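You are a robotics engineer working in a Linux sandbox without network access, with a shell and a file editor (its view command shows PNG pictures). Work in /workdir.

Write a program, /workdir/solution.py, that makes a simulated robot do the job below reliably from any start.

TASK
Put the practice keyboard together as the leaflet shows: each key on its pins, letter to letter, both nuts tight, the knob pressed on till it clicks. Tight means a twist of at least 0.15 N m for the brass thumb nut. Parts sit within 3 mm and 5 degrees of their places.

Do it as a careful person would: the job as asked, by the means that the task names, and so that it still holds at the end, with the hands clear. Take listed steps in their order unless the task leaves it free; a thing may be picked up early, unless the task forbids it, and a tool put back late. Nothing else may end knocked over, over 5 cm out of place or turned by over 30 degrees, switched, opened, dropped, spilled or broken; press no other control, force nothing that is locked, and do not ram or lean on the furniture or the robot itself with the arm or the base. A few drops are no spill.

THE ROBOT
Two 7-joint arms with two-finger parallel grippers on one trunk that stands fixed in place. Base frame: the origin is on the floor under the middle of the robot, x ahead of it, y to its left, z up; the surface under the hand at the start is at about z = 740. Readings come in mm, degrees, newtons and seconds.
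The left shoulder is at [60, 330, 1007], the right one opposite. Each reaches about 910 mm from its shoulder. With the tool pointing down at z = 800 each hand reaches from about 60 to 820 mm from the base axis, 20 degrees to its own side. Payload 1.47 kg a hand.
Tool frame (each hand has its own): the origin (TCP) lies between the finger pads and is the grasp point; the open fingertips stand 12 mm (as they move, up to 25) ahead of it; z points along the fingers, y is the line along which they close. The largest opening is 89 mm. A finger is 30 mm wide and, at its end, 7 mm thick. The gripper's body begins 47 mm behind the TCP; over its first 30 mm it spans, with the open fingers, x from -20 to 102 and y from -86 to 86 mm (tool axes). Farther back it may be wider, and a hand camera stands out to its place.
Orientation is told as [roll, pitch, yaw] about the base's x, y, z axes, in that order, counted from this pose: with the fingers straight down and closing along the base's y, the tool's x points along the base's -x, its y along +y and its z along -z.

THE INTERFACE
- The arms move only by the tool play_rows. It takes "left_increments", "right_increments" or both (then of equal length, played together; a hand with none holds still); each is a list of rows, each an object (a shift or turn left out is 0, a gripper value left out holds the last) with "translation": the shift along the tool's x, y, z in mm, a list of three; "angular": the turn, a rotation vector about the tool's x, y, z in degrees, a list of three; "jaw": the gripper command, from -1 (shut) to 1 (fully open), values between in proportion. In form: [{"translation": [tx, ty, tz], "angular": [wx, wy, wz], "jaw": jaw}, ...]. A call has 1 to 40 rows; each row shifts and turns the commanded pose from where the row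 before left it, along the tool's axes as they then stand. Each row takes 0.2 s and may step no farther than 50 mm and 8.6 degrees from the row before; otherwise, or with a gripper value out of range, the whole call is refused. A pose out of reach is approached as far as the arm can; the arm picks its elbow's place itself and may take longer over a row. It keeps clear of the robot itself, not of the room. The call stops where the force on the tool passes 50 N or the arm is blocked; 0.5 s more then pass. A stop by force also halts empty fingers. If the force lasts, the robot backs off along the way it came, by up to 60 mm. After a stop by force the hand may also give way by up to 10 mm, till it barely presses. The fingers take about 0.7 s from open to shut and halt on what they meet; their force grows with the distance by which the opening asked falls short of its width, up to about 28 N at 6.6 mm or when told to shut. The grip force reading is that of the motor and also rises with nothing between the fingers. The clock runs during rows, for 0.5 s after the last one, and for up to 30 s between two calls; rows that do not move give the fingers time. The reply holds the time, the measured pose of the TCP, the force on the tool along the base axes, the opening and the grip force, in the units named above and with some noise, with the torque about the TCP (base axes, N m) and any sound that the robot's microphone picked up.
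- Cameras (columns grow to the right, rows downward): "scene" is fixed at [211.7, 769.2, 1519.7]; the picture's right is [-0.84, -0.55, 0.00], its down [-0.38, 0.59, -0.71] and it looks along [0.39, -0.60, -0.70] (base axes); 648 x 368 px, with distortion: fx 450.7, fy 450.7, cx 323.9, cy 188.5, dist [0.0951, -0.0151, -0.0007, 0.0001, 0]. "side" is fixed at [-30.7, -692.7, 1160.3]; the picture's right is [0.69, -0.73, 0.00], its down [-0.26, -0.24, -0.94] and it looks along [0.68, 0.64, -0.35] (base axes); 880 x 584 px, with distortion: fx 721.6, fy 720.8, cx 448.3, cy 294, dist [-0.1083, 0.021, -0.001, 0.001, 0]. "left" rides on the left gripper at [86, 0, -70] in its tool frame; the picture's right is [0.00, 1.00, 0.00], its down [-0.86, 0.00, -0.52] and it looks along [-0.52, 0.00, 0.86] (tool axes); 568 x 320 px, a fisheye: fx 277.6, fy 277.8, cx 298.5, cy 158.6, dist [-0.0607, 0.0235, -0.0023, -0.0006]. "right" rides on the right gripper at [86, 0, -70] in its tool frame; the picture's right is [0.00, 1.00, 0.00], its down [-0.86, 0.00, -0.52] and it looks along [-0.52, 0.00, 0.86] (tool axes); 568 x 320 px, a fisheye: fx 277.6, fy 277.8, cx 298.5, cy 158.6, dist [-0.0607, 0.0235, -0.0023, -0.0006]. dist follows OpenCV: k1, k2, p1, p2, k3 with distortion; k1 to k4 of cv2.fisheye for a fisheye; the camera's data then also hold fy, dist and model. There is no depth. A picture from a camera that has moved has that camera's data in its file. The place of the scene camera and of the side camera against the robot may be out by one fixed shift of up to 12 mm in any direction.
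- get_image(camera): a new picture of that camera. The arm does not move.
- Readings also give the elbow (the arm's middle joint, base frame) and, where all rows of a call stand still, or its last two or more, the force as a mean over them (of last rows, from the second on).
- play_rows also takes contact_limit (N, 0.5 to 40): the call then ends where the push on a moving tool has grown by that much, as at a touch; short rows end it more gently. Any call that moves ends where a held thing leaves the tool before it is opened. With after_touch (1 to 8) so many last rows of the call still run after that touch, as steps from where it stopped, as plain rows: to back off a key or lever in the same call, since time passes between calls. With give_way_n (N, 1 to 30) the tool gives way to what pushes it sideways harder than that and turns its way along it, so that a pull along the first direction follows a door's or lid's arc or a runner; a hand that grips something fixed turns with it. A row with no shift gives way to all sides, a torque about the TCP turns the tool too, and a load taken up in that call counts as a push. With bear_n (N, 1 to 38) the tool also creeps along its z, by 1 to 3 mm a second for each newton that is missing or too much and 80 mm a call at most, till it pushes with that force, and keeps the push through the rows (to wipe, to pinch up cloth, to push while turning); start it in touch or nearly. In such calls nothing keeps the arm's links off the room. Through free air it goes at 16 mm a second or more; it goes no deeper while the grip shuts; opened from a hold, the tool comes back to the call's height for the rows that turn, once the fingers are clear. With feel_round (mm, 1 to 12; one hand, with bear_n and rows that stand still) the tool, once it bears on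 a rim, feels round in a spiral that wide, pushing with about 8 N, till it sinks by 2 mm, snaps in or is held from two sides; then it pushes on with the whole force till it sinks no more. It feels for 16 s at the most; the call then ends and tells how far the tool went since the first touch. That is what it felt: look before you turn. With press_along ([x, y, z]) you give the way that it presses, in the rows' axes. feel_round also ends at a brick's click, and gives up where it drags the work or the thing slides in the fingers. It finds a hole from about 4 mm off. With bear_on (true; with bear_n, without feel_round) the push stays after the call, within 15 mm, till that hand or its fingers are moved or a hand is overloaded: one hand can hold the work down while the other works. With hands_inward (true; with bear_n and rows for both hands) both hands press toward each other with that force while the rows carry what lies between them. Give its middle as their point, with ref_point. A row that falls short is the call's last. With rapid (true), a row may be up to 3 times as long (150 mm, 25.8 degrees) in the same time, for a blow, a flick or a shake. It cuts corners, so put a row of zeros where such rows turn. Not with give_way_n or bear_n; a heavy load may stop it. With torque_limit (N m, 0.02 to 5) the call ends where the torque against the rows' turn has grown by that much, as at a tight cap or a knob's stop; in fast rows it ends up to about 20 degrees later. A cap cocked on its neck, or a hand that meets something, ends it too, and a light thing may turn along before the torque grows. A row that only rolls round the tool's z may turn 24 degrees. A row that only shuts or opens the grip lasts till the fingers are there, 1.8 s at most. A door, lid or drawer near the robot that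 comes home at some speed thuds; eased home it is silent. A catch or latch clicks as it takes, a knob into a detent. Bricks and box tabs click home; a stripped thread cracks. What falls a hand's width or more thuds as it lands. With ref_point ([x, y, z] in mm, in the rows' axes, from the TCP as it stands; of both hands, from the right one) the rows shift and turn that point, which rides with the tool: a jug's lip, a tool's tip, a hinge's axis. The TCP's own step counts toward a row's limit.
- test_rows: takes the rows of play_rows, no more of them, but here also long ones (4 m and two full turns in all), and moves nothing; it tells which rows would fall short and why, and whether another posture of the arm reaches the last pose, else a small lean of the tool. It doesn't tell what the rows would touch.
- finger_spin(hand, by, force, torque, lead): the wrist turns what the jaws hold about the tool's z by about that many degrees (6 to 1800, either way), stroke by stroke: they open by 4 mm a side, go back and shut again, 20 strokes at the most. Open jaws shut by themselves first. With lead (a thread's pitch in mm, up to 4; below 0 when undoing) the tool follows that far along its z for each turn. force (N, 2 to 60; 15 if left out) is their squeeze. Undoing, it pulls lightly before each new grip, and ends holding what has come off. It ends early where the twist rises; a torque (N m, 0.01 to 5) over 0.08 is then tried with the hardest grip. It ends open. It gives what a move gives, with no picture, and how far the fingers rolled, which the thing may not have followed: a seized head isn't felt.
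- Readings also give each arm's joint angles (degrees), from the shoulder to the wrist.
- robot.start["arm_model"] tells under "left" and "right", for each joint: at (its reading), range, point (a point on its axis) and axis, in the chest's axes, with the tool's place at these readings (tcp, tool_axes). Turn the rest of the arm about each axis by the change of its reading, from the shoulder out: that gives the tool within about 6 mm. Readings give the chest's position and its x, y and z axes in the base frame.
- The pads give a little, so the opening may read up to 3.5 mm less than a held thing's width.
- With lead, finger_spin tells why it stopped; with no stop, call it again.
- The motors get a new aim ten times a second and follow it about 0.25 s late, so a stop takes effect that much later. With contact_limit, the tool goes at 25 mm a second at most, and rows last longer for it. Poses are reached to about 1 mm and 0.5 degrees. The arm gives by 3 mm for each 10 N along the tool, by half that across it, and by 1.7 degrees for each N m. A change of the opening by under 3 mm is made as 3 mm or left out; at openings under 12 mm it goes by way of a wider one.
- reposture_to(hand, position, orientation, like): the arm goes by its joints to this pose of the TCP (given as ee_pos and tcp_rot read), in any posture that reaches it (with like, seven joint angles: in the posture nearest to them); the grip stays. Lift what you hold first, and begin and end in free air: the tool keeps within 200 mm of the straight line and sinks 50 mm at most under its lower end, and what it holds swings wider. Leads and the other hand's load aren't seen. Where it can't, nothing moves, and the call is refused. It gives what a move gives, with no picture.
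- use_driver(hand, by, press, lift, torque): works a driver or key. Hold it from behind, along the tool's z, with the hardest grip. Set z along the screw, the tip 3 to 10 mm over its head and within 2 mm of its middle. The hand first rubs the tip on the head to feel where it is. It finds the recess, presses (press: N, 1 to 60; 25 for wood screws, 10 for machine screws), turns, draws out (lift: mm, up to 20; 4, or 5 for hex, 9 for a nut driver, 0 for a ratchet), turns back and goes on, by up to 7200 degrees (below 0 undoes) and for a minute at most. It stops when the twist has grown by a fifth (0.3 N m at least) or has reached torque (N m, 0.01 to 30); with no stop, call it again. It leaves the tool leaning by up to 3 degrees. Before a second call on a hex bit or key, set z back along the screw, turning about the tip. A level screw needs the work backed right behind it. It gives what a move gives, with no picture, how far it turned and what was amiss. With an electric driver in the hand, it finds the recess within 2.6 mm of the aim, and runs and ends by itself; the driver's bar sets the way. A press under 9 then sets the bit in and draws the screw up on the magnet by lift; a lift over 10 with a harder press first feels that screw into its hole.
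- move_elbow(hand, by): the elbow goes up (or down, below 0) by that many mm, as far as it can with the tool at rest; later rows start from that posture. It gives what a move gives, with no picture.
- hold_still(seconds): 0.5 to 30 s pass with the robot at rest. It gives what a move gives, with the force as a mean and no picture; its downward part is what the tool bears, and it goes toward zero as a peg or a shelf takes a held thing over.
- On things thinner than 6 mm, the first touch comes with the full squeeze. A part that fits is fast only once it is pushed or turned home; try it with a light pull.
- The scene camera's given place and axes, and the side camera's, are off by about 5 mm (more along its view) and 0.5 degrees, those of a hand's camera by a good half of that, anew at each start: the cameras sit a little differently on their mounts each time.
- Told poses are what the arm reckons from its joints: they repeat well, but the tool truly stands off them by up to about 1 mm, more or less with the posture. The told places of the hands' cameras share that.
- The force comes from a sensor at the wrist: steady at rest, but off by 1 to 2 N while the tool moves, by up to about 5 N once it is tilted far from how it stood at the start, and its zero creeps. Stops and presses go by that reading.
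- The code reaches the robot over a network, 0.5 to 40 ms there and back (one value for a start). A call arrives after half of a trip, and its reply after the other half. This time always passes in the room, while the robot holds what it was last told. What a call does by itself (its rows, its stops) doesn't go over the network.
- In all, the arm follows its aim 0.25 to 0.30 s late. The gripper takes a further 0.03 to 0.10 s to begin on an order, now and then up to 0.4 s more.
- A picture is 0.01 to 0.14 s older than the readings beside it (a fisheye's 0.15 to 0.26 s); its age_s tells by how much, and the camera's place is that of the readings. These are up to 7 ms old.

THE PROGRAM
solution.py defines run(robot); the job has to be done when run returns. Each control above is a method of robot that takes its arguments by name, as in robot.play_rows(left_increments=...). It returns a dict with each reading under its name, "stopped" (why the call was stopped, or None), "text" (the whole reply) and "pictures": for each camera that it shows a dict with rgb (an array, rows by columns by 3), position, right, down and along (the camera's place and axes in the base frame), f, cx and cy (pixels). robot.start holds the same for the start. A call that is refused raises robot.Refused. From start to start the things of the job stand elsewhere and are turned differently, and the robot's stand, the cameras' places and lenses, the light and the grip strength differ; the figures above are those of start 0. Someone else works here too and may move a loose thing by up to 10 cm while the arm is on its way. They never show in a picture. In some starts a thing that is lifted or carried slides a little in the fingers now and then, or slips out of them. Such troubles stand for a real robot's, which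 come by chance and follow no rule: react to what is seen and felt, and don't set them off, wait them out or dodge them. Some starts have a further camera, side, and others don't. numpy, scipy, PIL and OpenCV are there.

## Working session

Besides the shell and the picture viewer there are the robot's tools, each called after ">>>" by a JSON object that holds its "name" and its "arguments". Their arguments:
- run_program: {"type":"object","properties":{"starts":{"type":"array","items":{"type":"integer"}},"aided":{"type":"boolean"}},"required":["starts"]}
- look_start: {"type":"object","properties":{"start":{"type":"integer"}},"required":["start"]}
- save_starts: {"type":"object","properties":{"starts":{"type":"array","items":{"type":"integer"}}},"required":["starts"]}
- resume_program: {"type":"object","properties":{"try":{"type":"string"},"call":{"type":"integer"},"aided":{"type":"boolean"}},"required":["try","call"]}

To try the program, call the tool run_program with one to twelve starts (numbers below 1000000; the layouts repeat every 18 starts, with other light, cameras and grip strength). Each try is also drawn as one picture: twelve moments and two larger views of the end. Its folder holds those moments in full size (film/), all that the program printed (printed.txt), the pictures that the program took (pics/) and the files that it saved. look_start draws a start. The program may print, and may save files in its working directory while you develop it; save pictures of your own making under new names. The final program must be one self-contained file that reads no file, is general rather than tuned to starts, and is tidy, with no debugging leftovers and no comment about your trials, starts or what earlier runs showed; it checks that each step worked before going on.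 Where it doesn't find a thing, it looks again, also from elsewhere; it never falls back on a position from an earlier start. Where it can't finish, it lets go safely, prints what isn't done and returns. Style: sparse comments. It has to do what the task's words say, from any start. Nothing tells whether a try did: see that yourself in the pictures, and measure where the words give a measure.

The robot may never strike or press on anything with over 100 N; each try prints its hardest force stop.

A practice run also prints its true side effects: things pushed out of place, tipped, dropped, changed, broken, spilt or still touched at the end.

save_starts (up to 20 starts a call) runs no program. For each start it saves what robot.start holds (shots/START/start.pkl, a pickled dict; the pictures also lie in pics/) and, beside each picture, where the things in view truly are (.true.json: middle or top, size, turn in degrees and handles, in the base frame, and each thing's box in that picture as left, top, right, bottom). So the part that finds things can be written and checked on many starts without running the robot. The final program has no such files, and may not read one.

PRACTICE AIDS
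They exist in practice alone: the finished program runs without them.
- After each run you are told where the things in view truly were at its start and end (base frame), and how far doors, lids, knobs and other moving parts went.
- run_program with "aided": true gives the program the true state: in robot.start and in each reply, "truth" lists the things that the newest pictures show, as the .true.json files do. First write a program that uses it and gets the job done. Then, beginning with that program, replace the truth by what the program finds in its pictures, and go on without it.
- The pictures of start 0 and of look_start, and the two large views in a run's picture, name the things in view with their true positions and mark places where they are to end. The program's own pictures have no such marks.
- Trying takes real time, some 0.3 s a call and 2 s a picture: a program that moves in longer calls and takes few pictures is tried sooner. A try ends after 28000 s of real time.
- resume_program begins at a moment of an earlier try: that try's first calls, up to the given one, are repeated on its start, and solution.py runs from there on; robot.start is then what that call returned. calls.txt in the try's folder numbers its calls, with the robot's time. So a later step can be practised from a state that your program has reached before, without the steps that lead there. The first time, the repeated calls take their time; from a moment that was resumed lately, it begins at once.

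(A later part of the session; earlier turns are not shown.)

```bash
cd /workdir/dev; sed -n 1010,1560p final_solution.py
```

```text
ROUGH, TILTED, ROUGH_REACH = (5, 6, 0.3, 0.01, 0.01, 3), (5, 6, 3, 3, 1, 3), ((5, 4), (3, 2, 1.5))


def merit_of(part):
    return part.merit


def count_of(shape, parts):
    return sum(part.shape.upright is shape for part in parts)


def lying(shape, x, y, yaw):
    return flat(x, y, TABLE, yaw) @ frame(-shape.middle * (1, 1, 0))


def rated(views, shape, pose, reaches=ROUGH_REACH, known=False, spread=ROUGH):
    """The part as fitted to the views that show it best, with a merit; a known one need not show its dot or hole."""
    near = best_views(views, pose, shape)
    if not near:
        return Part(shape, pose, 0.0)
    fit = fit_shape(near, shape, pose, spread, reaches)
    merit = np.mean((fit.strong / (1 + (fit.miss / 0.9) ** 4))[fit.seen]) if fit.seen.any() else 0.0
    if shape in WHITE_KEYS:
        gap = dot_gaps(views, fit.pose[None])[0, WHITE_KEYS.index(shape)]
        merit -= 0.1 if known and gap == UNSEEN else 0.6 * np.clip(gap - 0.3, 0, 1)
    if shape is BLACK_KEY:
        merit += np.mean([0.25 * ramp(hole_contrast(view, fit.pose), 0.1, 0.5)
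                          + 0.25 * ramp(cold_top(view, fit.pose), 0.1, 0.9) for view in near]) - 0.25
    if is_round(shape) and not (known and shape.angle):
        merit -= 0.4 * np.mean([face_doubt(view, fit.pose, shape) for view in near])
    return Part(shape, fit.pose, merit)


def refound(view, shape, pose, turnable=True):
    """The part in a close view, wherever near this pose it lies."""
    if is_round(shape):
        rounds = [[(x, y, 0) for x, y in ((0, 0), (5, 0), (-5, 0), (0, 5), (0, -5))]]
    else:
        rounds = [[(0, along, 0) for along in (0, 6, -6, 13, -13)],
                  list(itertools.product((-6, 0, 6), (-7, 7), (-7, 0, 7)))]
    middle, best = frame(shape.middle), Part(shape, pose, 0.0)
    for starts in rounds:
        if best.merit < 0.75:
            moves = [flat(*((along, side) if shape is PANEL else (side, along)), 0, yaw) for side, along, yaw in starts]
            poses = [pose @ middle @ move @ inverse(middle) for move in moves]
            best = max(best, *(rated([view], shape, each, ((8, 5), (3, 2, 1.5)), True) for each in poses), key=merit_of)
    if shape is BLACK_KEY and turnable and best.merit < 0.7:
        other = refound(view, shape, lying(shape, *best.centre[:2], yaw_of(best.pose) + 180), False)
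        return other if other.merit > best.merit + 0.15 else best
    return best


def polished(views, part):
    """The best match near a first one that may have caught on a shadow."""
    for _ in range(2):
        if part.merit < 0.8:
            x, y = part.centre[:2]
            poses = [lying(part.shape, x, y, yaw_of(part.pose) + yaw) @ frame((side, along, 0))
                     for yaw in (-5, 5, 175, 185) for side in (-3, 3) for along in (-4, 4)]
            part = max([part] + [rated(views, part.shape, pose) for pose in poses], key=merit_of)
    return part


def propped(views, part):
    """A better match for a key, if there is one, with either end or both resting on other parts."""
    if part.merit > 0.75 or len(best_views(views, part.pose, part.shape)) < 2:
        return part
    middle, slope = frame(part.shape.middle), math.degrees(KEY_TOP / np.ptp(part.shape.corners[:, 1]))
    poses = [part.pose @ middle @ frame((0, 0, lift), turn([tilt, 0, yaw])) @ inverse(middle)
             for lift, tilt in ((8, slope), (8, -slope), (16, 0)) for yaw in (0, 180)]
    best = max((rated(views, part.shape, pose, spread=TILTED) for pose in poses), key=merit_of)
    best.merit -= 0.08
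    return max(part, best, key=merit_of) if apply(best.pose, part.shape.corners)[:, 2].min() > TABLE - 3 else part


def best_way(views, ways, x, y, yaw):
    """The best match here among the ways in which a part may lie."""
    found = []
    for way in ways:
        if is_round(way):
            x, y = rated(views, way, lying(way, x, y, yaw)).centre[:2]
            found += [rated(views, way, lying(way, x, y, yaw + more))
                      for more in range(0, 360, 360 if spins(way) else 15)]
        else:
            part = polished(views, rated(views, way, lying(way, x, y, yaw)))
            found.append(part if way is PANEL else propped(views, part))
    return max(found, key=lambda part: part.merit - 0.1 * (is_round(part.shape) and not spins(part.shape)))


def white_key_at(views, x, y, heading):
    found = []
    for yaw in (heading - 90, heading + 90):
        pose = lying(WHITE_KEYS[1], x, y, yaw)
        tries = np.array([pose @ frame((dx, dy, 0)) for dx in range(-8, 9, 2) for dy in range(-20, 21, 2)])
        gaps = dot_gaps(views, tries)
        for index in np.argsort(gaps.min(0))[:3]:
            if gaps[:, index].min() < 0.6:
                found.append(rated(views, WHITE_KEYS[index], tries[gaps[:, index].argmin()]))
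    return found


def guess_parts(views, chart, wanted):
    guesses = []
    if wanted & set(WHITE_KEYS):
        for _, x, y, heading in chart.bars(PALE, 150, 13, 15, 0.35)[:24]:
            guesses += white_key_at(views, x, y, heading)
    if BLACK_KEY in wanted:
        for score, x, y, heading in chart.bars(DARK, 98, 10, 16, 0.3)[:12]:
            best = max((rated(views, BLACK_KEY, lying(BLACK_KEY, x, y, heading + way) @ frame((0, along, 0)))
                        for way in (-90, 90) for along in (-6, 6)), key=merit_of)
            guesses.append(polished(views, best) if score > 0.6 else best)
    if wanted & {NUT, KNOB}:
        for _, x, y, _ in chart.bars(GOLD, 18, 18, 14, 0.25)[:8]:
            guesses += [rated(views, shape, lying(shape, x, y, 0)) for shape in (NUT, KNOB)]
            guesses[-1].merit += 0.05  # From afar the knob passes for a nut more readily than a nut for the knob.
    if PANEL in wanted:
        for _, x, y, heading in chart.bars(BLUE, 296, 46, 8, 0.35)[:3]:
            guesses.append(rated(views, PANEL, lying(PANEL, x, y, heading)))
    return [part for part in guesses if in_the_open(chart, part)]


def ways_of(shape):
    return [shape, *TUMBLED.get(shape, ())]


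def guess_tumbled(views, chart, shape):
    bar = (GOLD, 18, 18, 14) if is_round(shape) else (DARK, 98, 18, 16) if shape is BLACK_KEY else (PALE, 150, 15, 15)
    guesses = [best_way(views, ways_of(shape), x, y, heading + 90) for _, x, y, heading in chart.bars(*bar, 0.25)[:5]]
    return [part for part in guesses if in_the_open(chart, part)]


def in_the_open(chart, part):
    low, high = part.shape.low - 16, part.shape.high + 16
    around = Outline().loop([low[:2], (high[0], low[1]), high[:2], (low[0], high[1])], 0, BRIGHT).points
    return chart.bare[chart.index(apply(part.pose, around))].mean() > (0.3 if part.merit > 0.75 else 0.55)


def still_there(views, part):
    """Brings a known part's pose up to date, if the views show its place well."""
    if not best_views(views, part.pose, part.shape, least=0.25):
        return True
    seen = rated(views, part.shape, part.pose, known=True)
    if seen.merit > 0.6:
        part.pose = seen.pose
    return seen.merit > 0.35


def choose_parts(guesses, stock, taken):
    """The best of the guesses, so many of each shape, no two in one place and none where it is taken."""
    parts = []
    for part in sorted(guesses, key=merit_of, reverse=True):
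        shape = part.shape
        length = (shape.high - shape.low) * (0, 1, 0)
        inside = apply(part.pose, shape.middle + np.linspace(-0.4, 0.4, 9)[:, None] * length)
        if (part.merit > (0.4 if is_round(shape) else 0.5)
                and count_of(shape.upright, parts) < stock.get(shape.upright, 0)
                and all((other.distance(inside) > 0).mean() > 0.6 for other in parts + taken)):
            parts.append(part)
    return parts


# ---------------------------------------------------------------- room to move

STUDS, STUD_Z, SHAFT = ((-137.6, 64.0), (134.3, 64.0)), 60.0, (-112.5, 3.8)
BASE = Shape("base", [slab(BASE_X, BASE_Y, (0, DECK_Z))]
             + [slab((x - 3, x + 3), (y - 3, y + 3), (DECK_Z, STUD_Z)) for x, y in (*STUDS, SHAFT)])
WALLS = Shape("walls", [slab((BASE_X[0], WELL_X[0]), (WELL_Y[0], BASE_Y[1]), (0, DECK_Z)),
                        slab((WELL_X[1], BASE_X[1]), (WELL_Y[0], BASE_Y[1]), (0, DECK_Z)),
                        slab(WELL_X, (WELL_Y[1], BASE_Y[1]), (0, DECK_Z))])
PINS = ([(LOW_C_X + index * PITCH, WHITE_PIN_Y) for index in range(8)]
        + [(SLOT_X[slot], BLACK_PIN_Y) for slot in BLACK_SLOTS]
        + [(x, REAR_PIN_Y) for x in SLOT_X])
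KEYBED = Shape("base", [slab(BASE_X, BASE_Y, (0, FELT_Z)), *WALLS.pieces, *BASE.pieces[1:]]
               + [slab((x - 1.5, x + 1.5), (y - 1.5, y + 1.5), (FELT_Z, PIN_Z)) for x, y in PINS])


def disc(radius):
    return cv2.getStructuringElement(cv2.MORPH_ELLIPSE, (2 * round(radius / Chart.step) + 1,) * 2)


def finger_points(opening, tip):
    half = opening / 2
    one = np.vstack([box(np.linspace(-15, 15, 5), (half, half + 7), (tip,)),
                     box((-12, 0, 12), (half + 12,), (tip - 18,)), box((-15, 0, 15), (half + 18,), (tip - 40,)),
                     box((-15, 15), (half + 30, half + 42), (tip - 60,))])
    return np.vstack([one, one * (1, -1, 1)])


BODY_POINTS = np.vstack([box((-20, 20), np.linspace(-45, 45, 7), (-47,)),
                         box(np.linspace(38, 102, 5), (-30, -15, 0, 15, 30), (-47,)), box((102,), (-30, 0, 30), (-77,)),
                         circle((0, 0, -120), 55)[::2], circle((0, 0, -220), 55)[::2]])


def hand_points(opening, tip=None):
    return np.vstack([finger_points(opening, tip or tip_length(opening)), BODY_POINTS])


def heights_of(parts):
    heights = np.zeros(Chart.size, np.float32)
    for part in parts:
        for piece in part.shape.pieces:
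            corners = apply(part.pose, np.vstack(piece))
            hull = cv2.convexHull(np.round(Chart.cells(corners)[:, ::-1]).astype(np.int32))
            heights = np.maximum(heights, cv2.fillConvexPoly(0 * heights, hull, float(corners[:, 2].max() - TABLE)))
    return heights


def room_on(bare, cover, parts):
    """For each cell, how far it lies from all that was seen to be neither table top nor a part; below 0 inside."""
    known = cv2.morphologyEx(bare.astype(np.uint8), cv2.MORPH_OPEN, disc(6)) | cv2.dilate(
        (heights_of(parts) > 0).astype(np.uint8), disc(4))
    labels = cv2.connectedComponents(known)[1]
    known = labels == 1 + np.argmax(np.bincount(labels.ravel(), minlength=2)[1:])
    other = cv2.morphologyEx((~known & (cover > 0.01)).astype(np.uint8), cv2.MORPH_OPEN, disc(20))
    outside, inside = (cv2.distanceTransform(mask, cv2.DIST_L2, 3) for mask in (1 - other, other))
    return Chart.step * (outside - inside)


class Relief:
    """Tells how near a set of points comes to the parts on the table and to whatever else stands there."""
    CLASH = 1000

    def __init__(self, parts, room):
        heights = heights_of(parts)
        self.layers = [(cv2.dilate(heights, disc(margin)), over, cost)
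                       for margin, over, cost in ((2, 2, self.CLASH), (4, 4, 60), (8, 6, 30), (18, 12, 12))]
        self.room = room

    def highest(self, points):
        return TABLE + self.layers[2][0][Chart.index(points)]

    def crowding(self, points):
        cells, z = Chart.index(points), points[..., 2] - TABLE
        room = self.room[cells] + np.clip(0.3 * z, 0, 20) * (z < 140) + 999 * (z > 320)
        cost = (np.maximum(30 - room.min(-1), 0) / 3) ** 2
        for heights, over, price in self.layers:
            top = heights[cells]
            cost = cost + price * ((top > 0) & (z < top + over)).any(-1)
        return cost


def routes_to(arm, goal, hub, points, relief):
    """Ways to carry these points to a pose, at several heights and drawn toward a hub: the cost and the corners."""
    for height, pulls in itertools.product((20, 44, 68, 90, 130), ((0, 0), (0.4, 0), (0, 0.4), (0.4, 0.4), (0.9, 0.9))):
        ends = [raised(pose, max(0, TABLE + height - apply(pose, points)[:, 2].min())) for pose in (arm.aim, goal)]
        inner = [tool(pose[:3, 3] + (*(pull * (hub - pose[:2, 3])), 0), split(pose)[0], split(pose)[1] * (1 - pull))
                 for pose, pull in zip(ends, pulls) if pull]
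        across = [arm.within_reach(pose, 4) for pose in [ends[0]] + inner + [ends[1]]]
        poses = arm.path(across)
        risen = np.array(poses[len(arm.path(across[:1])) - 1:])
        swept = carry(risen, points)
        crowding = relief.crowding(np.concatenate([swept[:1], *np.linspace(swept[1:], swept[:-1], 4, endpoint=False)]))
        faults = (300 * (np.abs(arm.winding(risen) - 180) > 176).any() + 20 * max(0, 8 - arm.bend(risen).min())
                  + 60 * max(0, TABLE + 14 - swept[..., 2].min()))
        yield crowding.max() + crowding.sum() / 50 + faults + len(poses) / 2 + height / 10, across


# ---------------------------------------------------------------- finding a part that has fallen on the keyboard

STRIPE = Shape("stripe", [slab((-110, 110), (-4, 4), (8, 12))])


def colour_of(shape):
    return {NUT: GOLD, KNOB: GOLD, BLACK_KEY: DARK, PANEL: BLUE, KEYBED: BLUE}.get(shape.upright, PALE)


def evidence(view, kind, known, room):
    """For each pixel: 1 where nothing known accounts for this colour, below 0 where it has another."""
    classes, wood = classify(view)
    soft = cv2.GaussianBlur(view.rgb, (0, 0), 0.8)
    light, tint = soft.max(-1), hue_of(soft) @ (-1, 0, 1)
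    table_light, table_tint = (np.average(image, weights=wood + 1e-6) for image in (light, tint))
    dark = ramp(light / table_light, 0.5, 0.33) * ramp(tint - table_tint, 0.15, 0.3) * ramp(tint, 0.62, 0.48)
    # The blue panel is told from the blue base by its stripe.
    share = {PALE: classes[..., PALE], DARK: dark, GOLD: view.warm, BLUE: 1 - classes[..., BLUE]}[kind]
    fresh = np.ones(share.shape, np.uint8)
    for part in known + [Part(STRIPE, part.pose) for part in known if part.shape is PANEL]:
        for corners in map(np.vstack, part.shape.pieces * (colour_of(part.shape) == kind != BLUE)):
            pixels = view.pixels(apply(part.pose, (corners[:, None] + corners).reshape(-1, 3) / 2))
            cv2.fillConvexPoly(fresh, cv2.convexHull(np.round(pixels).astype(np.int32)), 0)
    beyond = np.insert(Chart.corner + Chart.step * np.argwhere(room < 6), 2, TABLE, 1)
    beyond = np.round(view.pixels(beyond)).astype(int)[:, ::-1]
    fresh[tuple(beyond.clip(0, np.subtract(fresh.shape, 1)).T)] = 0
    fresh = cv2.erode(fresh, np.ones((5, 5), np.uint8))
    return np.where(view.clear(), share * fresh - 0.7 * (1 - share), np.nan).astype(np.float32)


@functools.cache
def probes(shape):
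    """Points just under a part's top, clear of its dot, and points just beside that top."""
    depth = lambda points: -np.min([(points @ faces[:, :3].T + faces[:, 3]).max(1) for faces in shape.faces], 0)
    points = np.random.default_rng(0).uniform(shape.low, shape.high, (20000, 3))
    top = points[(depth(points) > 0.3) & (depth(points + 2 * UP) < 0)]
    beside = (top[:, None] + circle((0, 0, 0), 6, 4)).reshape(-1, 3)
    dot = (np.hypot(top[:, 0], top[:, 1] - KEY_DOT_Y) < 9.5) & (shape in WHITE_KEYS)
    return top[~dot], beside[depth(beside) < -2.5]


def resting(heights, shape, places):
    """The poses in which a part would come to rest at these places: x, y, yaw, and more height and tilt."""
    poses = np.tile(np.eye(4), (len(places), 1, 1))
    poses[:, :3, :3] = Rotation.from_euler("z", places[:, 2:3], degrees=True).as_matrix()
    poses[:, :2, 3] = places[:, :2]
    axis, half = int(shape is not PANEL), shape.high - shape.middle
    grid = box(*(np.linspace(-1, 1, 25) if i == axis else (-0.6, 0.6) for i in (0, 1)), (0,))
    points = (half * grid).astype(np.float32)
    ground = heights[Chart.index(carry(poses, points))]
    slopes = np.float32([0] if is_round(shape) else np.linspace(-0.5, 0.5, 21))
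    lifts = np.array([(ground - slope * points[:, axis]).max(1) + 2 * abs(slope) for slope in slopes])
    tilts = np.arcsin(slopes[lifts.argmin(0)]) + np.radians(places[:, 4])
    hinge = np.cross(np.eye(3)[axis], UP)
    poses[:, :3, :3] = poses[:, :3, :3] @ Rotation.from_rotvec(tilts[:, None] * hinge).as_matrix()
    poses[:, 2, 3] = TABLE + lifts.min(0) + places[:, 3] + shape.middle[2]
    return poses @ frame(-shape.middle)


def find_stray(views, shape, base, known, room):
    """The pose on or against the keyboard or its panel in which a part best accounts for its colour in the views."""
    known = [Part(KEYBED, base), *known]
    heights, images = heights_of(known), [evidence(view, colour_of(shape), known, room) for view in views]
    random, overhang = np.random.default_rng(0), 0 if is_round(shape) else 0.3 * np.ptp(shape.corners[:, 1])
    away = cv2.dilate(heights_of([part for part in known if colour_of(part.shape) == BLUE]), disc(overhang)) == 0

    def shown(points):
        return np.array([cv2.remap(image, view.pixels(points).astype(np.float32), None, cv2.INTER_LINEAR,
                                   borderValue=np.nan) for view, image in zip(views, images)])

    def best(way, places, count):
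        poses = resting(heights, way, places)
        top, beside = (shown(carry(poses, points[:count])) for points in probes(STRIPE if way is PANEL else way))
        merits = (np.nansum(top, 0) / np.maximum(np.isfinite(top).sum(0), 2)).mean(1)
        merits -= 1.3 * np.fmax(np.fmin.reduce(beside), 0).mean(1)
        merits -= 0.0005 * (places[:, 3:] ** 2).sum(1) + 0.0015 * np.minimum(places[:, 3], 0) ** 2
        merits -= away[Chart.index(places)]
        order = np.argsort(-merits)[:40]
        return places[order], Part(way, poses[order[0]], merits[order[0]])

    def scattered(yaw, lift):
        places = random.uniform(-1, 1, (30000, 5)) * (1, 1, yaw, lift, 0) + (*Chart.corner, yaw_of(base), 0, 0)
        places[:, :2] += Chart.step * random.choice(np.argwhere(~away), len(places))
        return places

    rough = np.vstack([best(shape, scattered(yaw, lift), 16)[0] for yaw in (180, 180, 180, 40, 10) for lift in (0, 14)])
    found = []
    for way in ways_of(shape):
        places = np.vstack([rough, rough + (0, 0, 180, 0, 0)])
        for spread in (5, 4, 3, 2, 1.5, 1):
            near = random.normal(np.resize(places, (1600, 5)), spread * np.array([1, 1, 0.6, 0.4, 0.4]))
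            places, part = best(way, near, 120)
        found.append(part)
    return max(found, key=merit_of)


# ---------------------------------------------------------------- choosing grips

TIP_FROM, TIP_TO = 50, -25


class Grip:
    """How a hand takes a part: the tool's pose in the part's frame before and after the fingers shut."""

    def __init__(self, arm, before, after, width, opening, cost):
        self.arm, self.before, self.after = arm, before, after
        self.width, self.opening, self.cost = width, opening, cost


def twins(shape, pose):
    """The poses in which the part looks and fits the same."""
    return [pose @ flat(0, 0, 0, yaw) for yaw in range(0, 360, 15 if spins(shape) else 180 if shape is PANEL else 360)]


def span(key, y):
    """The middle and the width of a key between fingers at this place along it."""
    xs = key.edges.points[np.abs(key.edges.points[:, 1] - y) < 15, 0]
    return (xs.min() + xs.max()) / 2, np.ptp(xs)


def turning_hold(shape):
    """Like fitting_hold for a tumbled part: a round one is to be tipped over, a key handed to the other hand."""
    if is_round(shape):
        width, lean = np.ptp(shape.corners[:, 1]), math.radians(TIP_FROM)
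        inset = (shape.middle[2] - 2 - 4 * math.cos(lean)) / math.sin(lean)
        return tool(shape.middle, 0, (0, TIP_FROM)) @ frame((15 - inset, 0, 4 - tip_length(width))), width
    y = 62 if shape.upright is BLACK_KEY else 15
    x, width = span(shape, y)
    return tool((x, y, 2.5 + tip_length(width)), 90), width


def waiting_pose(side):
    return tool((460, 200 * side, 900), 180)


def offering_pose(shape, side):
    """How the hand of this side holds out a tumbled part, its top toward the other hand."""
    taker = tool((460, 0, 900), 180, (side * abs(shape.angle) / 2, 0))
    return taker @ inverse(shape.roll @ fitting_hold(shape.upright)[0])


def fitting_hold(shape):
    """The tool's pose in the part's frame for fitting it, and the width between the fingers."""
    if shape.angle:
        return turning_hold(shape)
    if shape in WHITE_KEYS:
        place, depth, yaw, width = (0, -44), 8, 90, 22.5
    elif shape is BLACK_KEY:
        place, depth, yaw, width = (0, 14), 13, 90, 11.5
    elif shape is PANEL:
        place, depth, yaw, width = (40, 0), 9.5, 0, 50
    else:
        place, depth, yaw, width = (0, 0), 12, 0, shape.high[0] - shape.low[0]
    return tool((*place, shape.high[2] - depth + tip_length(width)), yaw), width


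def handles(shape):
    """Where a part can be taken just to carry it: x, y, the fingers' yaw, the width, the cost."""
    if is_round(shape):
        return [(0, 0, yaw, np.ptp(shape.corners[:, 1]), 0) for yaw in range(0, 360, 360 if spins(shape) else 180)]
    if shape is PANEL:
        return [(x, 0, 0, 50, (x / 10) ** 2) for x in range(-120, 121, 20)]
    ys = (-14, 5, 25, 42, 64) if shape.upright is BLACK_KEY else (-64, -46, -4, 20, 44, 64)
    places = [(y, *span(shape, y)) for y in ys]
    return [(x, y, yaw, width, abs(y - shape.middle[1]) / 6) for y, x, width in places for yaw in (90, -90)]


def strain(arm, poses, spare=9):
    """How hard these poses are on the arm; a hand may lean steeply only in the middle of the table."""
    slack, bend, wind = arm.slack(poses), arm.bend(poses), 180 - np.abs(arm.winding(poses) - 180)
    across, aside = -arm.side * poses[..., 1, 3], np.abs(poses[..., 1, 3] - WRIST_LENGTH * poses[..., 1, 2])
    slack = np.minimum(slack, FOLDED + 7 - slack)
    cost = (np.maximum(25 - slack, 0) + 3 * np.maximum(16 - wind, 0) + 3 * np.maximum(22 - bend, 0)
            + np.maximum(across - 120, 0) / 2 + 200 * arm.shuns(poses))
    steep = (poses[..., 2, 2] > -0.7) & ((wind < 80) | (aside > 280))
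    return np.where((slack < 7) | (bend < 10) | (wind < spare) | (across > 190) | steep, Relief.CLASH, cost)


def turning(arm, poses, others):
    return np.abs(arm.winding(poses) - arm.winding(others))


def fitting_costs(arm, shape, poses, seats, relief):
    """For a part at each pose: what it costs this arm to fit it, with which opening and on which seat."""
    hold, width = fitting_hold(shape)
    takes, puts = poses @ hold, np.array(seats) @ hold
    crowding = np.array([relief.crowding(carry(takes, hand_points(width + gap, tip_length(width)))) + price
                         for gap, price in ((16, 0), (8, 15))])
    ways = (strain(arm, puts, 5) + turning(arm, takes[:, None], puts[None]) / 20
            + np.linalg.norm(takes[:, None, :2, 3] - puts[:, :2, 3], axis=-1) / 30)
    costs = strain(arm, takes) + 20 * arm.parked + crowding.min(0) + ways.min(1)
    return costs, width + np.array([16, 8])[crowding.argmin(0)], ways.argmin(1)


def plan_fitting(arms, part, seats, relief):
    """The best way to take a part and fit it in one go: the grip, the part's pose for it and the seat."""
    poses, plans = np.array(twins(part.shape, part.pose)), []
    hold, width = fitting_hold(part.shape)
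    for arm in arms:
        costs, openings, chosen = fitting_costs(arm, part.shape, poses, seats, relief)
        i = costs.argmin()
        plans.append((Grip(arm, hold, hold, width, openings[i], costs[i]), poses[i], seats[chosen[i]]))
    return min(plans, key=lambda plan: plan[0].cost)


def carrying_grips(arm, part, relief):
    """Ways to take a part with a leaning hand, best first."""
    shape, found = part.shape, []
    skews = (0,) if is_round(shape) else (0, -10, 10, -20, 20) if shape is PANEL else (0, -12, 12, -24, 24, -36, 36)
    rolls = (0,) if is_round(shape) else (0, -3, 3, -6, 6) if shape is PANEL else (0, -5, 5, -10, 10)
    angles = np.array(list(itertools.product(skews, range(-36, 37, 4), rolls)), float)
    leans = Rotation.from_euler("YX", angles[:, 1:], degrees=True).as_matrix() @ DOWN
    itself = Relief([part], np.full(Chart.size, 99.0))
    for twin in twins(shape, np.eye(4)):
        for x, y, yaw, width, price in handles(shape):
            tip = tip_length(width)
            lift = 2.5 - (leans @ finger_points(width + 12, tip)[:10].T)[:, 2].min(1).clip(
                None, (leans @ (finger_points(width + 12, tip)[:10] * (1, -1, 1)).T)[:, 2].min(1))
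            before, after = (np.tile(np.eye(4), (len(angles), 1, 1)) for _ in range(2))
            for poses, turns in ((before, yaw + angles[:, 0]), (after, yaw + 0 * angles[:, 0])):
                poses[:, :3, :3] = Rotation.from_euler("z", turns[:, None], degrees=True).as_matrix() @ leans
                poses[:, :3, 3] = (x, y, 0) - poses[:, :3, 2] * (tip - 7)
                poses[:, 2, 3] = lift
                poses[:] = twin @ poses
            takes = part.pose @ before
            cost = strain(arm, takes) + price + np.abs(angles) @ (1.5, 1.0, 6.0)
            for skew in skews:
                chosen = np.nonzero((angles[:, 0] == skew) & (cost < Relief.CLASH))[0]
                if not len(chosen):
                    continue
                opening = width / math.cos(math.radians(skew)) + 30 * math.tan(math.radians(abs(skew))) + 12
                body, hand = carry(takes[chosen], BODY_POINTS), carry(takes[chosen], hand_points(opening, tip))
                swung = np.array([part.pose @ twin @ flat(x, y, 0, skew * share) @ frame((-x, -y, 0))
                                  for share in (0.5, 1)])
                total = (cost[chosen] + relief.crowding(hand) + itself.crowding(body)
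                         + Relief.CLASH * ((body[..., 2].min(1) < TABLE + 8) | (hand[..., 2].min(1) < TABLE - 3))
                         + (relief.crowding(carry(swung, shape.edges.points)).max() if skew else 0))
                i = chosen[total.argmin()]
                found.append(Grip(arm, before[i], after[i], width, opening, total.min()))
    return sorted(found, key=lambda grip: grip.cost)


def plan_staging(arms, part, grip, seats, relief):
    """Where to lay down a part held like this so that it can be fitted from there: the cost and the pose."""
    shape = part.shape
    x, y, yaw = (grid.ravel() for grid in np.mgrid[290:720:24, -360:600:24, 0:360:30])
    spots = np.tile(np.eye(4), (len(x), 1, 1))
    spots[:, :3, :3] = Rotation.from_euler("z", yaw[:, None], degrees=True).as_matrix()
    spots[:, :3, 3] = np.stack([x, y, TABLE + 0 * x], 1)
    puts, take = spots @ grip.after, part.pose @ grip.before
    cost = (strain(grip.arm, puts) + turning(grip.arm, puts, take) / 15
            + np.linalg.norm(puts[:, :2, 3] - take[:2, 3], axis=1) / 25 + np.maximum(380 - x, 0) / 4)
    low, high = shape.low - 8, shape.high + 8
    floor = box(*(np.linspace(low[i], high[i], int((high[i] - low[i]) / 15) + 2) for i in (0, 1)), (0,))
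    good = np.nonzero(cost < Relief.CLASH)[0]
    cost[good] += 2 * relief.crowding(carry(spots[good], floor))
    good = np.nonzero(cost < Relief.CLASH)[0]
    cost[good] += relief.crowding(carry(puts[good], hand_points(grip.width + 14)))
    flips = twins(shape, np.eye(4))[::6 if is_round(shape) else 1]
    cost[good] += np.min([fitting_costs(arm, shape, spots[good] @ flip, seats[::len(seats) // 4 + 1], relief)[0]
                          for arm in arms for flip in flips], 0)
    return cost.min(), spots[cost.argmin()]


def plan_fetching(arms, part, seats, relief):
    """The best way to bring a part to where it can be taken for fitting: the grip and the spot."""
    plans = []
    for arm in arms:
        for grip in carrying_grips(arm, part, relief)[:1]:
            cost, spot = plan_staging(arms, part, grip, seats, relief)
            grip.cost += cost
            plans.append((grip, spot))
    return min(plans, key=lambda plan: plan[0].cost, default=(None, None))


def plan_dragging(arms, part, relief):
    """The best way to draw a part into the open with the shut fingertips on its top: the cost, arm, pose and shift."""
    shape, plans = part.shape, []
    y = 54 if shape is BLACK_KEY else -46 if shape.upright in WHITE_KEYS else 0
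    top = apply(part.pose, (0, y, KEY_TOP if shape is BLACK_KEY else shape.high[2])) + tip_length(0) * UP
    points = apply(part.pose, shape.edges.points)
    for shift in circle((0, 0, 0), 36):
        way = sum(relief.crowding(points[:, None] + share * shift).mean() for share in (0.15, 0.4, 0.7, 1, 1))
        for arm, yaw in itertools.product(arms, range(0, 360, 90)):
            start = tool(top, yaw_of(part.pose) + yaw)
            ends = np.array([start, shifted(start, shift)])
            hand = (strain(arm, ends) + relief.crowding(carry(ends, hand_points(0)))).max()
            plans.append((way + hand, arm, start, shift))
    return min(plans, key=lambda plan: plan[0])


# ---------------------------------------------------------------- the job
```

```bash
cd /workdir/dev; sed -n 1560,1980p final_solution.py
```

```text
# ---------------------------------------------------------------- the job

STEPS = ([(BLACK_KEY, [(SLOT_X[slot], 0, SEAT_Z) for slot in BLACK_SLOTS])]
         + [(shape, [(LOW_C_X + index * PITCH, 0, SEAT_Z)]) for index, shape in enumerate(WHITE_KEYS)]
         + [(PANEL, [(*np.mean(STUDS, 0), DECK_Z)]),
            (NUT, [(*stud, DECK_Z + 12) for stud in STUDS]),
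            (KNOB, [(*SHAFT, DECK_Z)])])
SWEEPS = {"left": ((-50, -190), (-80, 170), (-330, 250), (-380, 110), (-370, -30), (-340, -170)),
          "right": ((290, 250), (320, 110), (320, -30), (280, -170))}
TWIST = 0.22
SLIDE, DROOP = 6.0, 20.0

# Offsets from a seat (x, y, yaw) that are tried in turn till a part goes down.
KEY_TRIES = ((0, -0.25, 0), (0, -0.9, 0), (0.8, -0.3, 0), (-0.8, -0.3, 0), (0, 0.6, 0),
             (0, -0.3, 0.7), (0, -0.3, -0.7), (0, -1.8, 0))
PANEL_TRIES = ((0, 0, 0), (1.1, 0, 0), (-1.1, 0, 0), (0, 1, 0), (0, -1, 0),
               (0, 0, 0.45), (0, 0, -0.45), (2.3, 0, 0), (-2.3, 0, 0))
ROUND_TRIES = ((0, 0, 0), *circle((0, 0, 0), 1.6, 5), *circle((0, 0, 0), 3.2, 9))


class Job:
    def __init__(self, robot):
        self.arms = [Arm(robot, "left"), Arm(robot, "right")]
        self.arm, self.base, self.held, self.focus = self.arms[0], None, None, None
        self.loose, self.fitted = [], []
        self.room = np.full(Chart.size, 99.0)

    # -- moving about

    @property
    def hub(self):
        return self.base[:2, 3] - (110, 0)

    def relief(self, without=None):
        parts = [Part(BASE, self.base), *self.fitted, *self.loose]
        return Relief([part for part in parts if part is not without], self.room)

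    def other(self, arm):
        return self.arms[arm is self.arms[0]]

    def arm_for(self, place):
        return self.other(self.arm) if place[1] * self.arm.side < -120 else self.arm

    def park(self, arm):
        if not arm.parked:
            self.arm = arm
            if self.base is None:
                arm.move(raised(arm.aim, max(0, 1120 - arm.aim[2, 3]) * (abs(arm.aim[1, 3]) > 380)), arm.home)
            else:
                self.travel(arm.home)
            arm.parked = True

    def use(self, arm):
        self.park(self.other(arm))
        self.arm, arm.parked = arm, False
        return arm

    def travel(self, goal, opening=None):
        """Goes to a pose; an empty hand goes there anew if its arm has flipped on the way."""
        self.cross(goal, opening)
        if self.arm.flipped() and not self.held:
            self.arm.unflip()
            self.cross(goal)

    def cross(self, goal, opening=None):
        """Goes up, across and down to a pose by the way that keeps best clear of everything."""
        arm, part = self.arm, self.held
        points = hand_points(max(opening or 0, arm.opening))
        if part:
            sag = DROOP if part.shape is PANEL else SLIDE
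            points = np.vstack([points, apply(inverse(part.hold), part.shape.edges.points[::2] - sag * UP)])
        relief, routes = self.relief(), []
        for hub in (self.hub, (480, (arm.aim[1, 3] + goal[1, 3]) / 2), arm.aim[:2, 3], goal[:2, 3]):
            routes += routes_to(arm, goal, hub, points, relief)
            cost, across = min(routes, key=lambda route: route[0])
            if cost < 60:
                break
        goals = [arm.aim] + across + [goal]
        goals = [b for a, b in zip(goals, goals[1:]) if not np.allclose(a, b, atol=1e-3)]
        arm.move(*goals or [goal], opening=opening)
        arm.lift_elbow()

    # -- looking

    def set_up(self):
        """Calibrates each hand's camera on the base and looks the table over."""
        views, self.loose = [], []
        for arm in self.arms:
            self.use(arm)
            views += [self.calibrate()] + self.sweep()
        chart = self.take_stock(views)
        self.room = room_on(chart.bare, chart.cover, self.loose + [Part(BASE, self.base)])
        if self.missing():
            views += self.sweep_all((50, -70), 35)
            self.loose = []
            self.take_stock(views)

    def calibrate(self):
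        arm = self.arm
        for x, y in ((570, 90), (620, 150), (520, 0), (620, -100), (520, 280)):
            goal = arm.eye_on((x, y, TABLE + FLOOR_Z), 290, 0)
            arm.move(goal, opening=89)
            if arm.flipped():
                arm.unflip()
                arm.move(goal)
            views = [arm.look()]
            fits = [locate_base(views[0])]
            if fits[0] is None:
                continue
            for back, distance, yaw, pitch in ((-60, 165, 0, -5), (-70, 220, 90, 0)):
                arm.move(arm.eye_on(apply(fits[0].pose, (22, back, FLOOR_Z)), distance, yaw * arm.side, pitch))
                views.append(arm.look())
                fits.append(locate_base(views[-1]))
            if all(fits):
                fit = calibrate(views, fits)
                if fit.share() > 0.7:
                    arm.mount, self.base = fit.mount, fit.pose
                    views[0].pose = nudged(views[0].told, arm.mount)
                    return views[0]
        raise Trouble("the keyboard's base was not found")

    def survey(self, target, yaw=0, distance=305):
        """Looks at a place on the table, or as near to it as the arm can safely go."""
        arm, relief = self.arm, self.relief()
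        for pull in np.linspace(0, 0.6, 7):
            goal = arm.eye_on((*(target[:2] + pull * (self.hub - target[:2])), TABLE), distance, yaw * arm.side, 6)
            if relief.crowding(apply(goal, hand_points(89))) < 150 and not arm.shuns(goal):
                break
        try:
            self.travel(goal, None if self.held else 89)
        except Trouble:
            if self.held:
                raise
            self.free_hand()
        return arm.look()

    def sweep(self, shift=(0, 0), yaw=0):
        return [self.survey(apply(self.base, (x + shift[0], y + shift[1], 0)), yaw) for x, y in SWEEPS[self.arm.name]]

    def sweep_all(self, shift=(0, 0), yaw=0):
        views = []
        for arm in sorted(self.arms, key=lambda arm: arm.parked):
            self.use(arm)
            views += self.sweep(shift, yaw)
        return views

    def stock(self):
        return {shape: len(places) - count_of(shape, self.fitted) for shape, places in STEPS}

    def missing(self):
        lacks = {shape: count - count_of(shape, self.loose) for shape, count in self.stock().items()}
        return {shape: count for shape, count in lacks.items() if count > 0}

    def on_table(self, part):
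        return self.room[Chart.index(part.centre)] > 5 and part.centre[0] > Chart.corner[0] + 40

    def take_stock(self, views, fallen=False, refuted=()):
        """Brings the list of loose parts up to date; fallen ones may have tumbled."""
        chart, base = Chart(views), Part(BASE, self.base)
        kept = self.loose = [part for part in self.loose if still_there(views, part)]
        wanted, taken = self.missing(), [base, *kept, *refuted]
        chart.clear_off([base, *kept])
        guesses = guess_parts(views, chart, set(wanted))
        if fallen:
            sure = [part for part in choose_parts(guesses, wanted, taken) if part.merit > 0.75]
            chart.clear_off(sure)
            lacking = [shape for shape in wanted if wanted[shape] > count_of(shape, sure)]
            guesses += [part for shape in lacking if shape in TUMBLED for part in guess_tumbled(views, chart, shape)]
            guesses = [part for part in guesses if part.merit > 0.7 or self.on_table(part)]
        self.loose = kept + choose_parts(guesses, wanted, taken)
        return chart

    def search(self, shape):
        """Looks for lost parts of this shape: where things went wrong, on the keyboard and then everywhere."""
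        if self.focus is not None:
            self.use(self.arm_for(self.focus))
            looks = ((70, 0), (-70, 0), (-30, 60))
            self.review(shape, [self.survey(self.focus + (ahead, 0, 0), yaw) for ahead, yaw in looks])
        if shape in self.missing():
            self.recover(shape)
        for shift, yaw in (((0, 0), 0), ((50, -70), 35)):
            if shape in self.missing():
                self.review(shape, self.sweep_all(shift, yaw))
        self.focus = None

    def review(self, shape, views):
        """Takes stock anew and inspects what has turned up, if it is doubtful or may be of this shape."""
        refuted = []
        for _ in range(3):
            known = self.loose
            self.take_stock(views, True, refuted)
            fresh = [part for part in self.loose if part not in known
                     and (part.shape.upright is shape or is_round(shape) and is_round(part.shape) or part.merit < 0.75)]
            wrong = [part for part in fresh if part in self.loose and not self.inspect(part)]
            if not wrong:
                return
            refuted += wrong

    def look_round(self, part):
        arm = self.use(self.arm_for(part.centre))
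        goals = np.array([arm.eye_on(part.centre, 190, yaw_of(part.pose) + yaw, most=345) for yaw in (0, 180, 90, 270)])
        crowding = self.relief().crowding(carry(goals, hand_points(89)))
        free = (crowding < 30) & (goals[:, 2, 2] < -0.75) & (arm.bend(goals) > 10)
        views = []
        for goal in sorted(goals[free][:3], key=lambda goal: turning(arm, goal, arm.aim)):
            self.travel(goal, 89)
            views.append(arm.look())
        return views or [self.survey(part.centre, yaw, 250) for yaw in (0, 70)]

    def inspect(self, part):
        """Looks at a part from three sides to learn how it lies; strikes it off the list if it is not there."""
        views, shape = self.look_round(part), part.shape.upright
        seen = best_way(views, ways_of(shape), *part.centre[:2], yaw_of(part.pose))
        if is_round(shape):
            rival = best_way(views, ways_of(KNOB if shape is NUT else NUT), *part.centre[:2], 0)
            if rival.merit > seen.merit + 0.15 and self.stock()[rival.shape.upright]:
                seen = rival
                self.loose = [other for other in self.loose if other is part or not is_round(other.shape)]
        if seen.merit < (0.5 if self.on_table(seen) else 0.75):
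            self.loose.remove(part)
            return False
        part.shape, part.pose, part.merit = seen.shape, seen.pose, seen.merit
        return True

    def landmarks(self, view, base):
        """The marks on the base and on what is fitted to it, as far as they are in plain sight."""
        outline = base_outline()
        for part in self.fitted:
            outline.join(part.shape.marks.only(np.isin(part.shape.marks.tags, ("dot", "stripe"))), part.place)
        points = apply(base, outline.points)
        hidden = Part(WALLS, base).hides(view, points)
        for part in self.fitted:
            hidden |= Part(part.shape, base @ frame(part.place)).hides(view, points)
        if self.held:
            hidden |= Part(self.held.shape, view.tool @ inverse(self.held.hold)).hides(view, points)
        return outline.only(~hidden)

    def sight_base(self, view, guess=None):
        """Brings the base's pose up to date from a picture; tells whether the base was there."""
        guess = raised(self.base if guess is None else guess, TABLE - self.base[2, 3])
        flipped = self.arm.flipped()
        marks = self.landmarks(view, guess)
        plain = marks.only(marks.tags != "stripe")
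        choices = [(plain, 2 if flipped else 0.4)] if len(plain.points) else []
        if "stripe" in marks.tags:
            choices.append((marks, 0.001))
        for (marks, lift), reaches in itertools.product(choices, ((4, 3, 2, 1.5), (12, 8, 5, 3, 2, 1.5))):
            fit = fit_pose([view], marks, guess, (3, 3, lift, 0.01, 0.01, 1), reaches)
            if fit.count() > 40 and fit.share() > 0.6 and fit.doubt[5] < 0.1:
                self.base = flat(*fit.pose[:2, 3], fit.pose[2, 3] if flipped else TABLE, yaw_of(fit.pose))
                for part in self.fitted:
                    part.pose = self.base @ frame(part.place)
                return True
        return False

    def find_base(self):
        """Looks for the base, which may have been pushed; tells whether it was found."""
        for yaw in (0, 40, 80):
            view = self.survey(apply(self.base, (0, -50, 0)), yaw, 270)
            keys = sum(part.shape in WHITE_KEYS for part in self.fitted)
            if self.sight_base(view, trace_base(view, self.base, keys)) or self.sight_base(view):
                return True
        return False

    def sight_held(self, view):
        """Corrects the held part's side and yaw from a picture, and its tilt if it is a panel that droops."""
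        part = self.held
        tilt = (0.3, 0.5, 0.4) if part.shape is PANEL else (0.1, 0.1, 0.01) if is_round(part.shape) else (0.5, 0.3, 0.4)
        pose, spread = view.tool @ inverse(part.hold), (0.4, 0.5 if is_round(part.shape) else 0.4, 3, *tilt)
        fit = max((fit_shape([view], part.shape, raised(pose, -slide), spread, ((6, 4), (2, 1.5)))
                   for slide in (0, SLIDE / 2, SLIDE)), key=Fit.count)
        change = difference(part.hold, inverse(fit.pose) @ view.tool)
        if fit.share() < 0.3:
            raise Trouble(f"the {part.shape.name} has shifted in the fingers")
        droops = part.shape is PANEL and abs(change[4]) > 0.8
        part.hold = nudged(part.hold, change * (droops, 0.6, droops, 0, droops, 0.7))

    def sits(self, view, shape, seat):
        """Whether a picture shows a part of this shape on its seat."""
        if shape is BLACK_KEY:
            top, floor, felt = (hue_of(view.sample(view.pixels(apply(seat, points)))) for points in (
                box((-2.5, 2.5), np.linspace(-18, 34, 10), (27,)),
                box((-8, 0, 8), (-68, -36), (-2,)),
                box((-8, 0, 8), (-57, -47), (0,))))
            floor, felt = np.median(floor, 0), np.median(felt, 0)
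            apart = np.linalg.norm([top - floor, top - felt], axis=-1).min(0) / np.linalg.norm(floor - felt)
            return np.percentile(apart, 30) > 0.16
        tilt = (0.01, 0.01) if is_round(shape) else (0.2, 1.5) if shape is PANEL else (2, 0.3)
        fit = fit_shape([view], shape, seat, (0.4, 0.4, 3, *tilt, 0.3), ((6, 4), (2, 1.5)))
        apart = np.linalg.norm(apply(fit.pose, shape.corners) - apply(seat, shape.corners), axis=1).max()
        share, gap = (0.35, 5) if shape is PANEL else (0.5, 3.5)
        return fit.share() > share and apart < gap and (shape not in WHITE_KEYS or fit.share("dot") > 0.4)

    # -- taking and laying down

    def take(self, part, grip):
        arm, shape = self.use(grip.arm), part.shape
        self.focus = part.centre
        self.travel(arm.within_reach(backed(part.pose @ grip.before, 60)), max(60, grip.opening))
        view = arm.look()
        seen = refound(view, shape, part.pose)
        other = refound(view, KNOB if shape is NUT else NUT, part.pose).merit if shape in (NUT, KNOB) else 0
        if seen.merit < max(0.45, other - 0.25):
            self.loose.remove(part)
            raise Trouble(f"the {shape.name} is not where it was")
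        moved = difference(part.pose @ grip.before, seen.pose @ grip.before)
        part.pose = seen.pose
        if not within(moved, 25, 15):
            self.focus = None
            raise Trouble(f"the {shape.name} lies another way")
        self.grasp(part, grip)

    def grasp(self, part, grip, leeway=0):
        """Comes down on a part, grips and lifts it; its height and width may be out by so many mm more than usual."""
        arm, shape, goal = self.arm, part.shape, part.pose @ grip.before
        points = apply(goal, hand_points(grip.opening))
        tops = np.maximum(self.relief().highest(points), apply(part.pose, shape.corners)[:, 2].max())
        clear = 6 + 2 * leeway - (tops - points[:, 2]).max() / goal[2, 2]
        arm.move(backed(goal, clear + 20), opening=grip.opening)
        arm.grip(grip.opening)
        arm.move(backed(goal, clear))
        self.loose = [other for other in self.loose if other is not part]
        left = arm.touch(goal, 4, 2 if leeway else 4)
        if left and leeway:
            arm.follow([backed(arm.aim, 2)])
        if (left > 3 + leeway or not within(difference(goal, arm.pose), 4 + 2 * leeway, 2)
                or not max(5, grip.width - 2.5 - leeway) < arm.grip(0) < grip.width + 2.5 + leeway):
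            for each in self.arms:
                each.balked.append((goal[:2, 3], 12))
            arm.grip(grip.opening)
            arm.move(backed(arm.aim, clear))
            raise Trouble(f"the fingers missed the {shape.name}")
        part.hold, part.width = nudged(grip.after, difference(goal, arm.pose) * (1, 0, 1, 0, 1, 0)), arm.opening
        self.held = part
        if not leeway:
            arm.follow([raised(arm.aim, 12)], 6)
        elif arm.touch(raised(arm.aim, 30), 6, 2):
            raise Trouble(f"the {shape.name} is stuck")
        self.check_grip()

    def holding(self):
        if self.arm.opening > 5 and self.arm.read("finger_force") < 8:
            self.arm.rest()
        return self.arm.opening > 5 and self.arm.read("finger_force") > 8

    def check_grip(self):
        if not self.holding() or abs(self.arm.opening - self.held.width) > 3.5:
            raise Trouble(f"the {self.held.shape.name} slipped")

    def let_go(self, gap):
        self.arm.grip(self.arm.opening + gap)
        self.held = None

    def lay(self, spot):
        arm, part = self.arm, self.held
        goal = spot @ part.hold
        self.focus = spot[:3, 3]
        self.travel(raised(goal, 16))
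        arm.touch(raised(goal, -3), 2, 2)
        if not self.holding():
            raise Trouble(f"the {part.shape.name} slipped")
        self.let_go(14)
        part.pose = spot
        self.loose.append(part)
        arm.move(backed(arm.aim, 40))

    def fetch(self, part, seats, attempt):
        grip, spot = plan_fetching(self.arms, part, seats, self.relief(part))
        if grip is None or grip.cost > min(Relief.CLASH, 400 * (1 + attempt)):
            return self.drag(part)
        self.take(part, grip)
        self.lay(spot)

    def drag(self, part):
        cost, arm, start, shift = plan_dragging(self.arms, part, self.relief(part))
        self.focus = part.centre
        if cost > Relief.CLASH:
            raise Trouble(f"the {part.shape.name} cannot be taken where it lies")
        self.use(arm)
        self.travel(raised(start, 30), 0)
        arm.touch(raised(start, -3), 3, 3)
        if arm.pose[2, 3] < start[2, 3] + 4:
            arm.bear(arm.rows([shifted(arm.aim, shift)], 4), 5)
        arm.move(raised(arm.aim, 30))
        self.loose.remove(part)
        self.search(part.shape)

    def put_aside(self):
        part = self.held
        part.pose = self.arm.aim @ inverse(part.hold)
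        grip = Grip(self.arm, part.hold, part.hold, part.width, part.width + 14, 0)
        self.lay(plan_staging(self.arms, part, grip, self.seats(part.shape), self.relief())[1])

    # -- righting what has fallen

    def recover(self, shape):
        """Looks for a part on the keyboard; fits it if it has fallen into place, or else lays it on the table."""
        arm, views = self.use(self.arm_for(self.base[:3, 3])), []
        for y, yaw in ((-50, 0), (60, 0), (10, 75), (10, 150)):
            self.travel(arm.eye_on(apply(self.base, (0, y, 30)), 270, yaw * arm.side, 8, most=345), 89)
            views.append(arm.look())
        self.sight_base(views[0])
        scene = shape, self.base, self.fitted + self.loose, self.room
        part = find_stray(views, *scene)
        if part.merit > 0.12:
            part = find_stray(views[::2] + self.look_round(part), *scene)
        if part.merit < (0.18 if shape in WHITE_KEYS else 0.35):
            return
        for place in self.free_places(shape):
            seat = self.base @ frame(place)
            square = abs(seat[:3, 1] @ part.pose[:3, 1]) > 0.99 and not (shape is BLACK_KEY and part.shape.angle % 180)
            if math.dist(part.centre[:2], apply(seat, shape.middle)[:2]) < 8 and (square or is_round(shape)):
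                try:
                    return self.finish(shape, place)
                except Trouble:
                    self.free_hand()
        self.lift_off(part)

    def lift_off(self, part):
        relief, plans = Relief([Part(KEYBED, self.base)] + self.fitted + self.loose, self.room), []
        offsets = [(0, 0, lift) for lift in (0, 3, 6, 9)]
```

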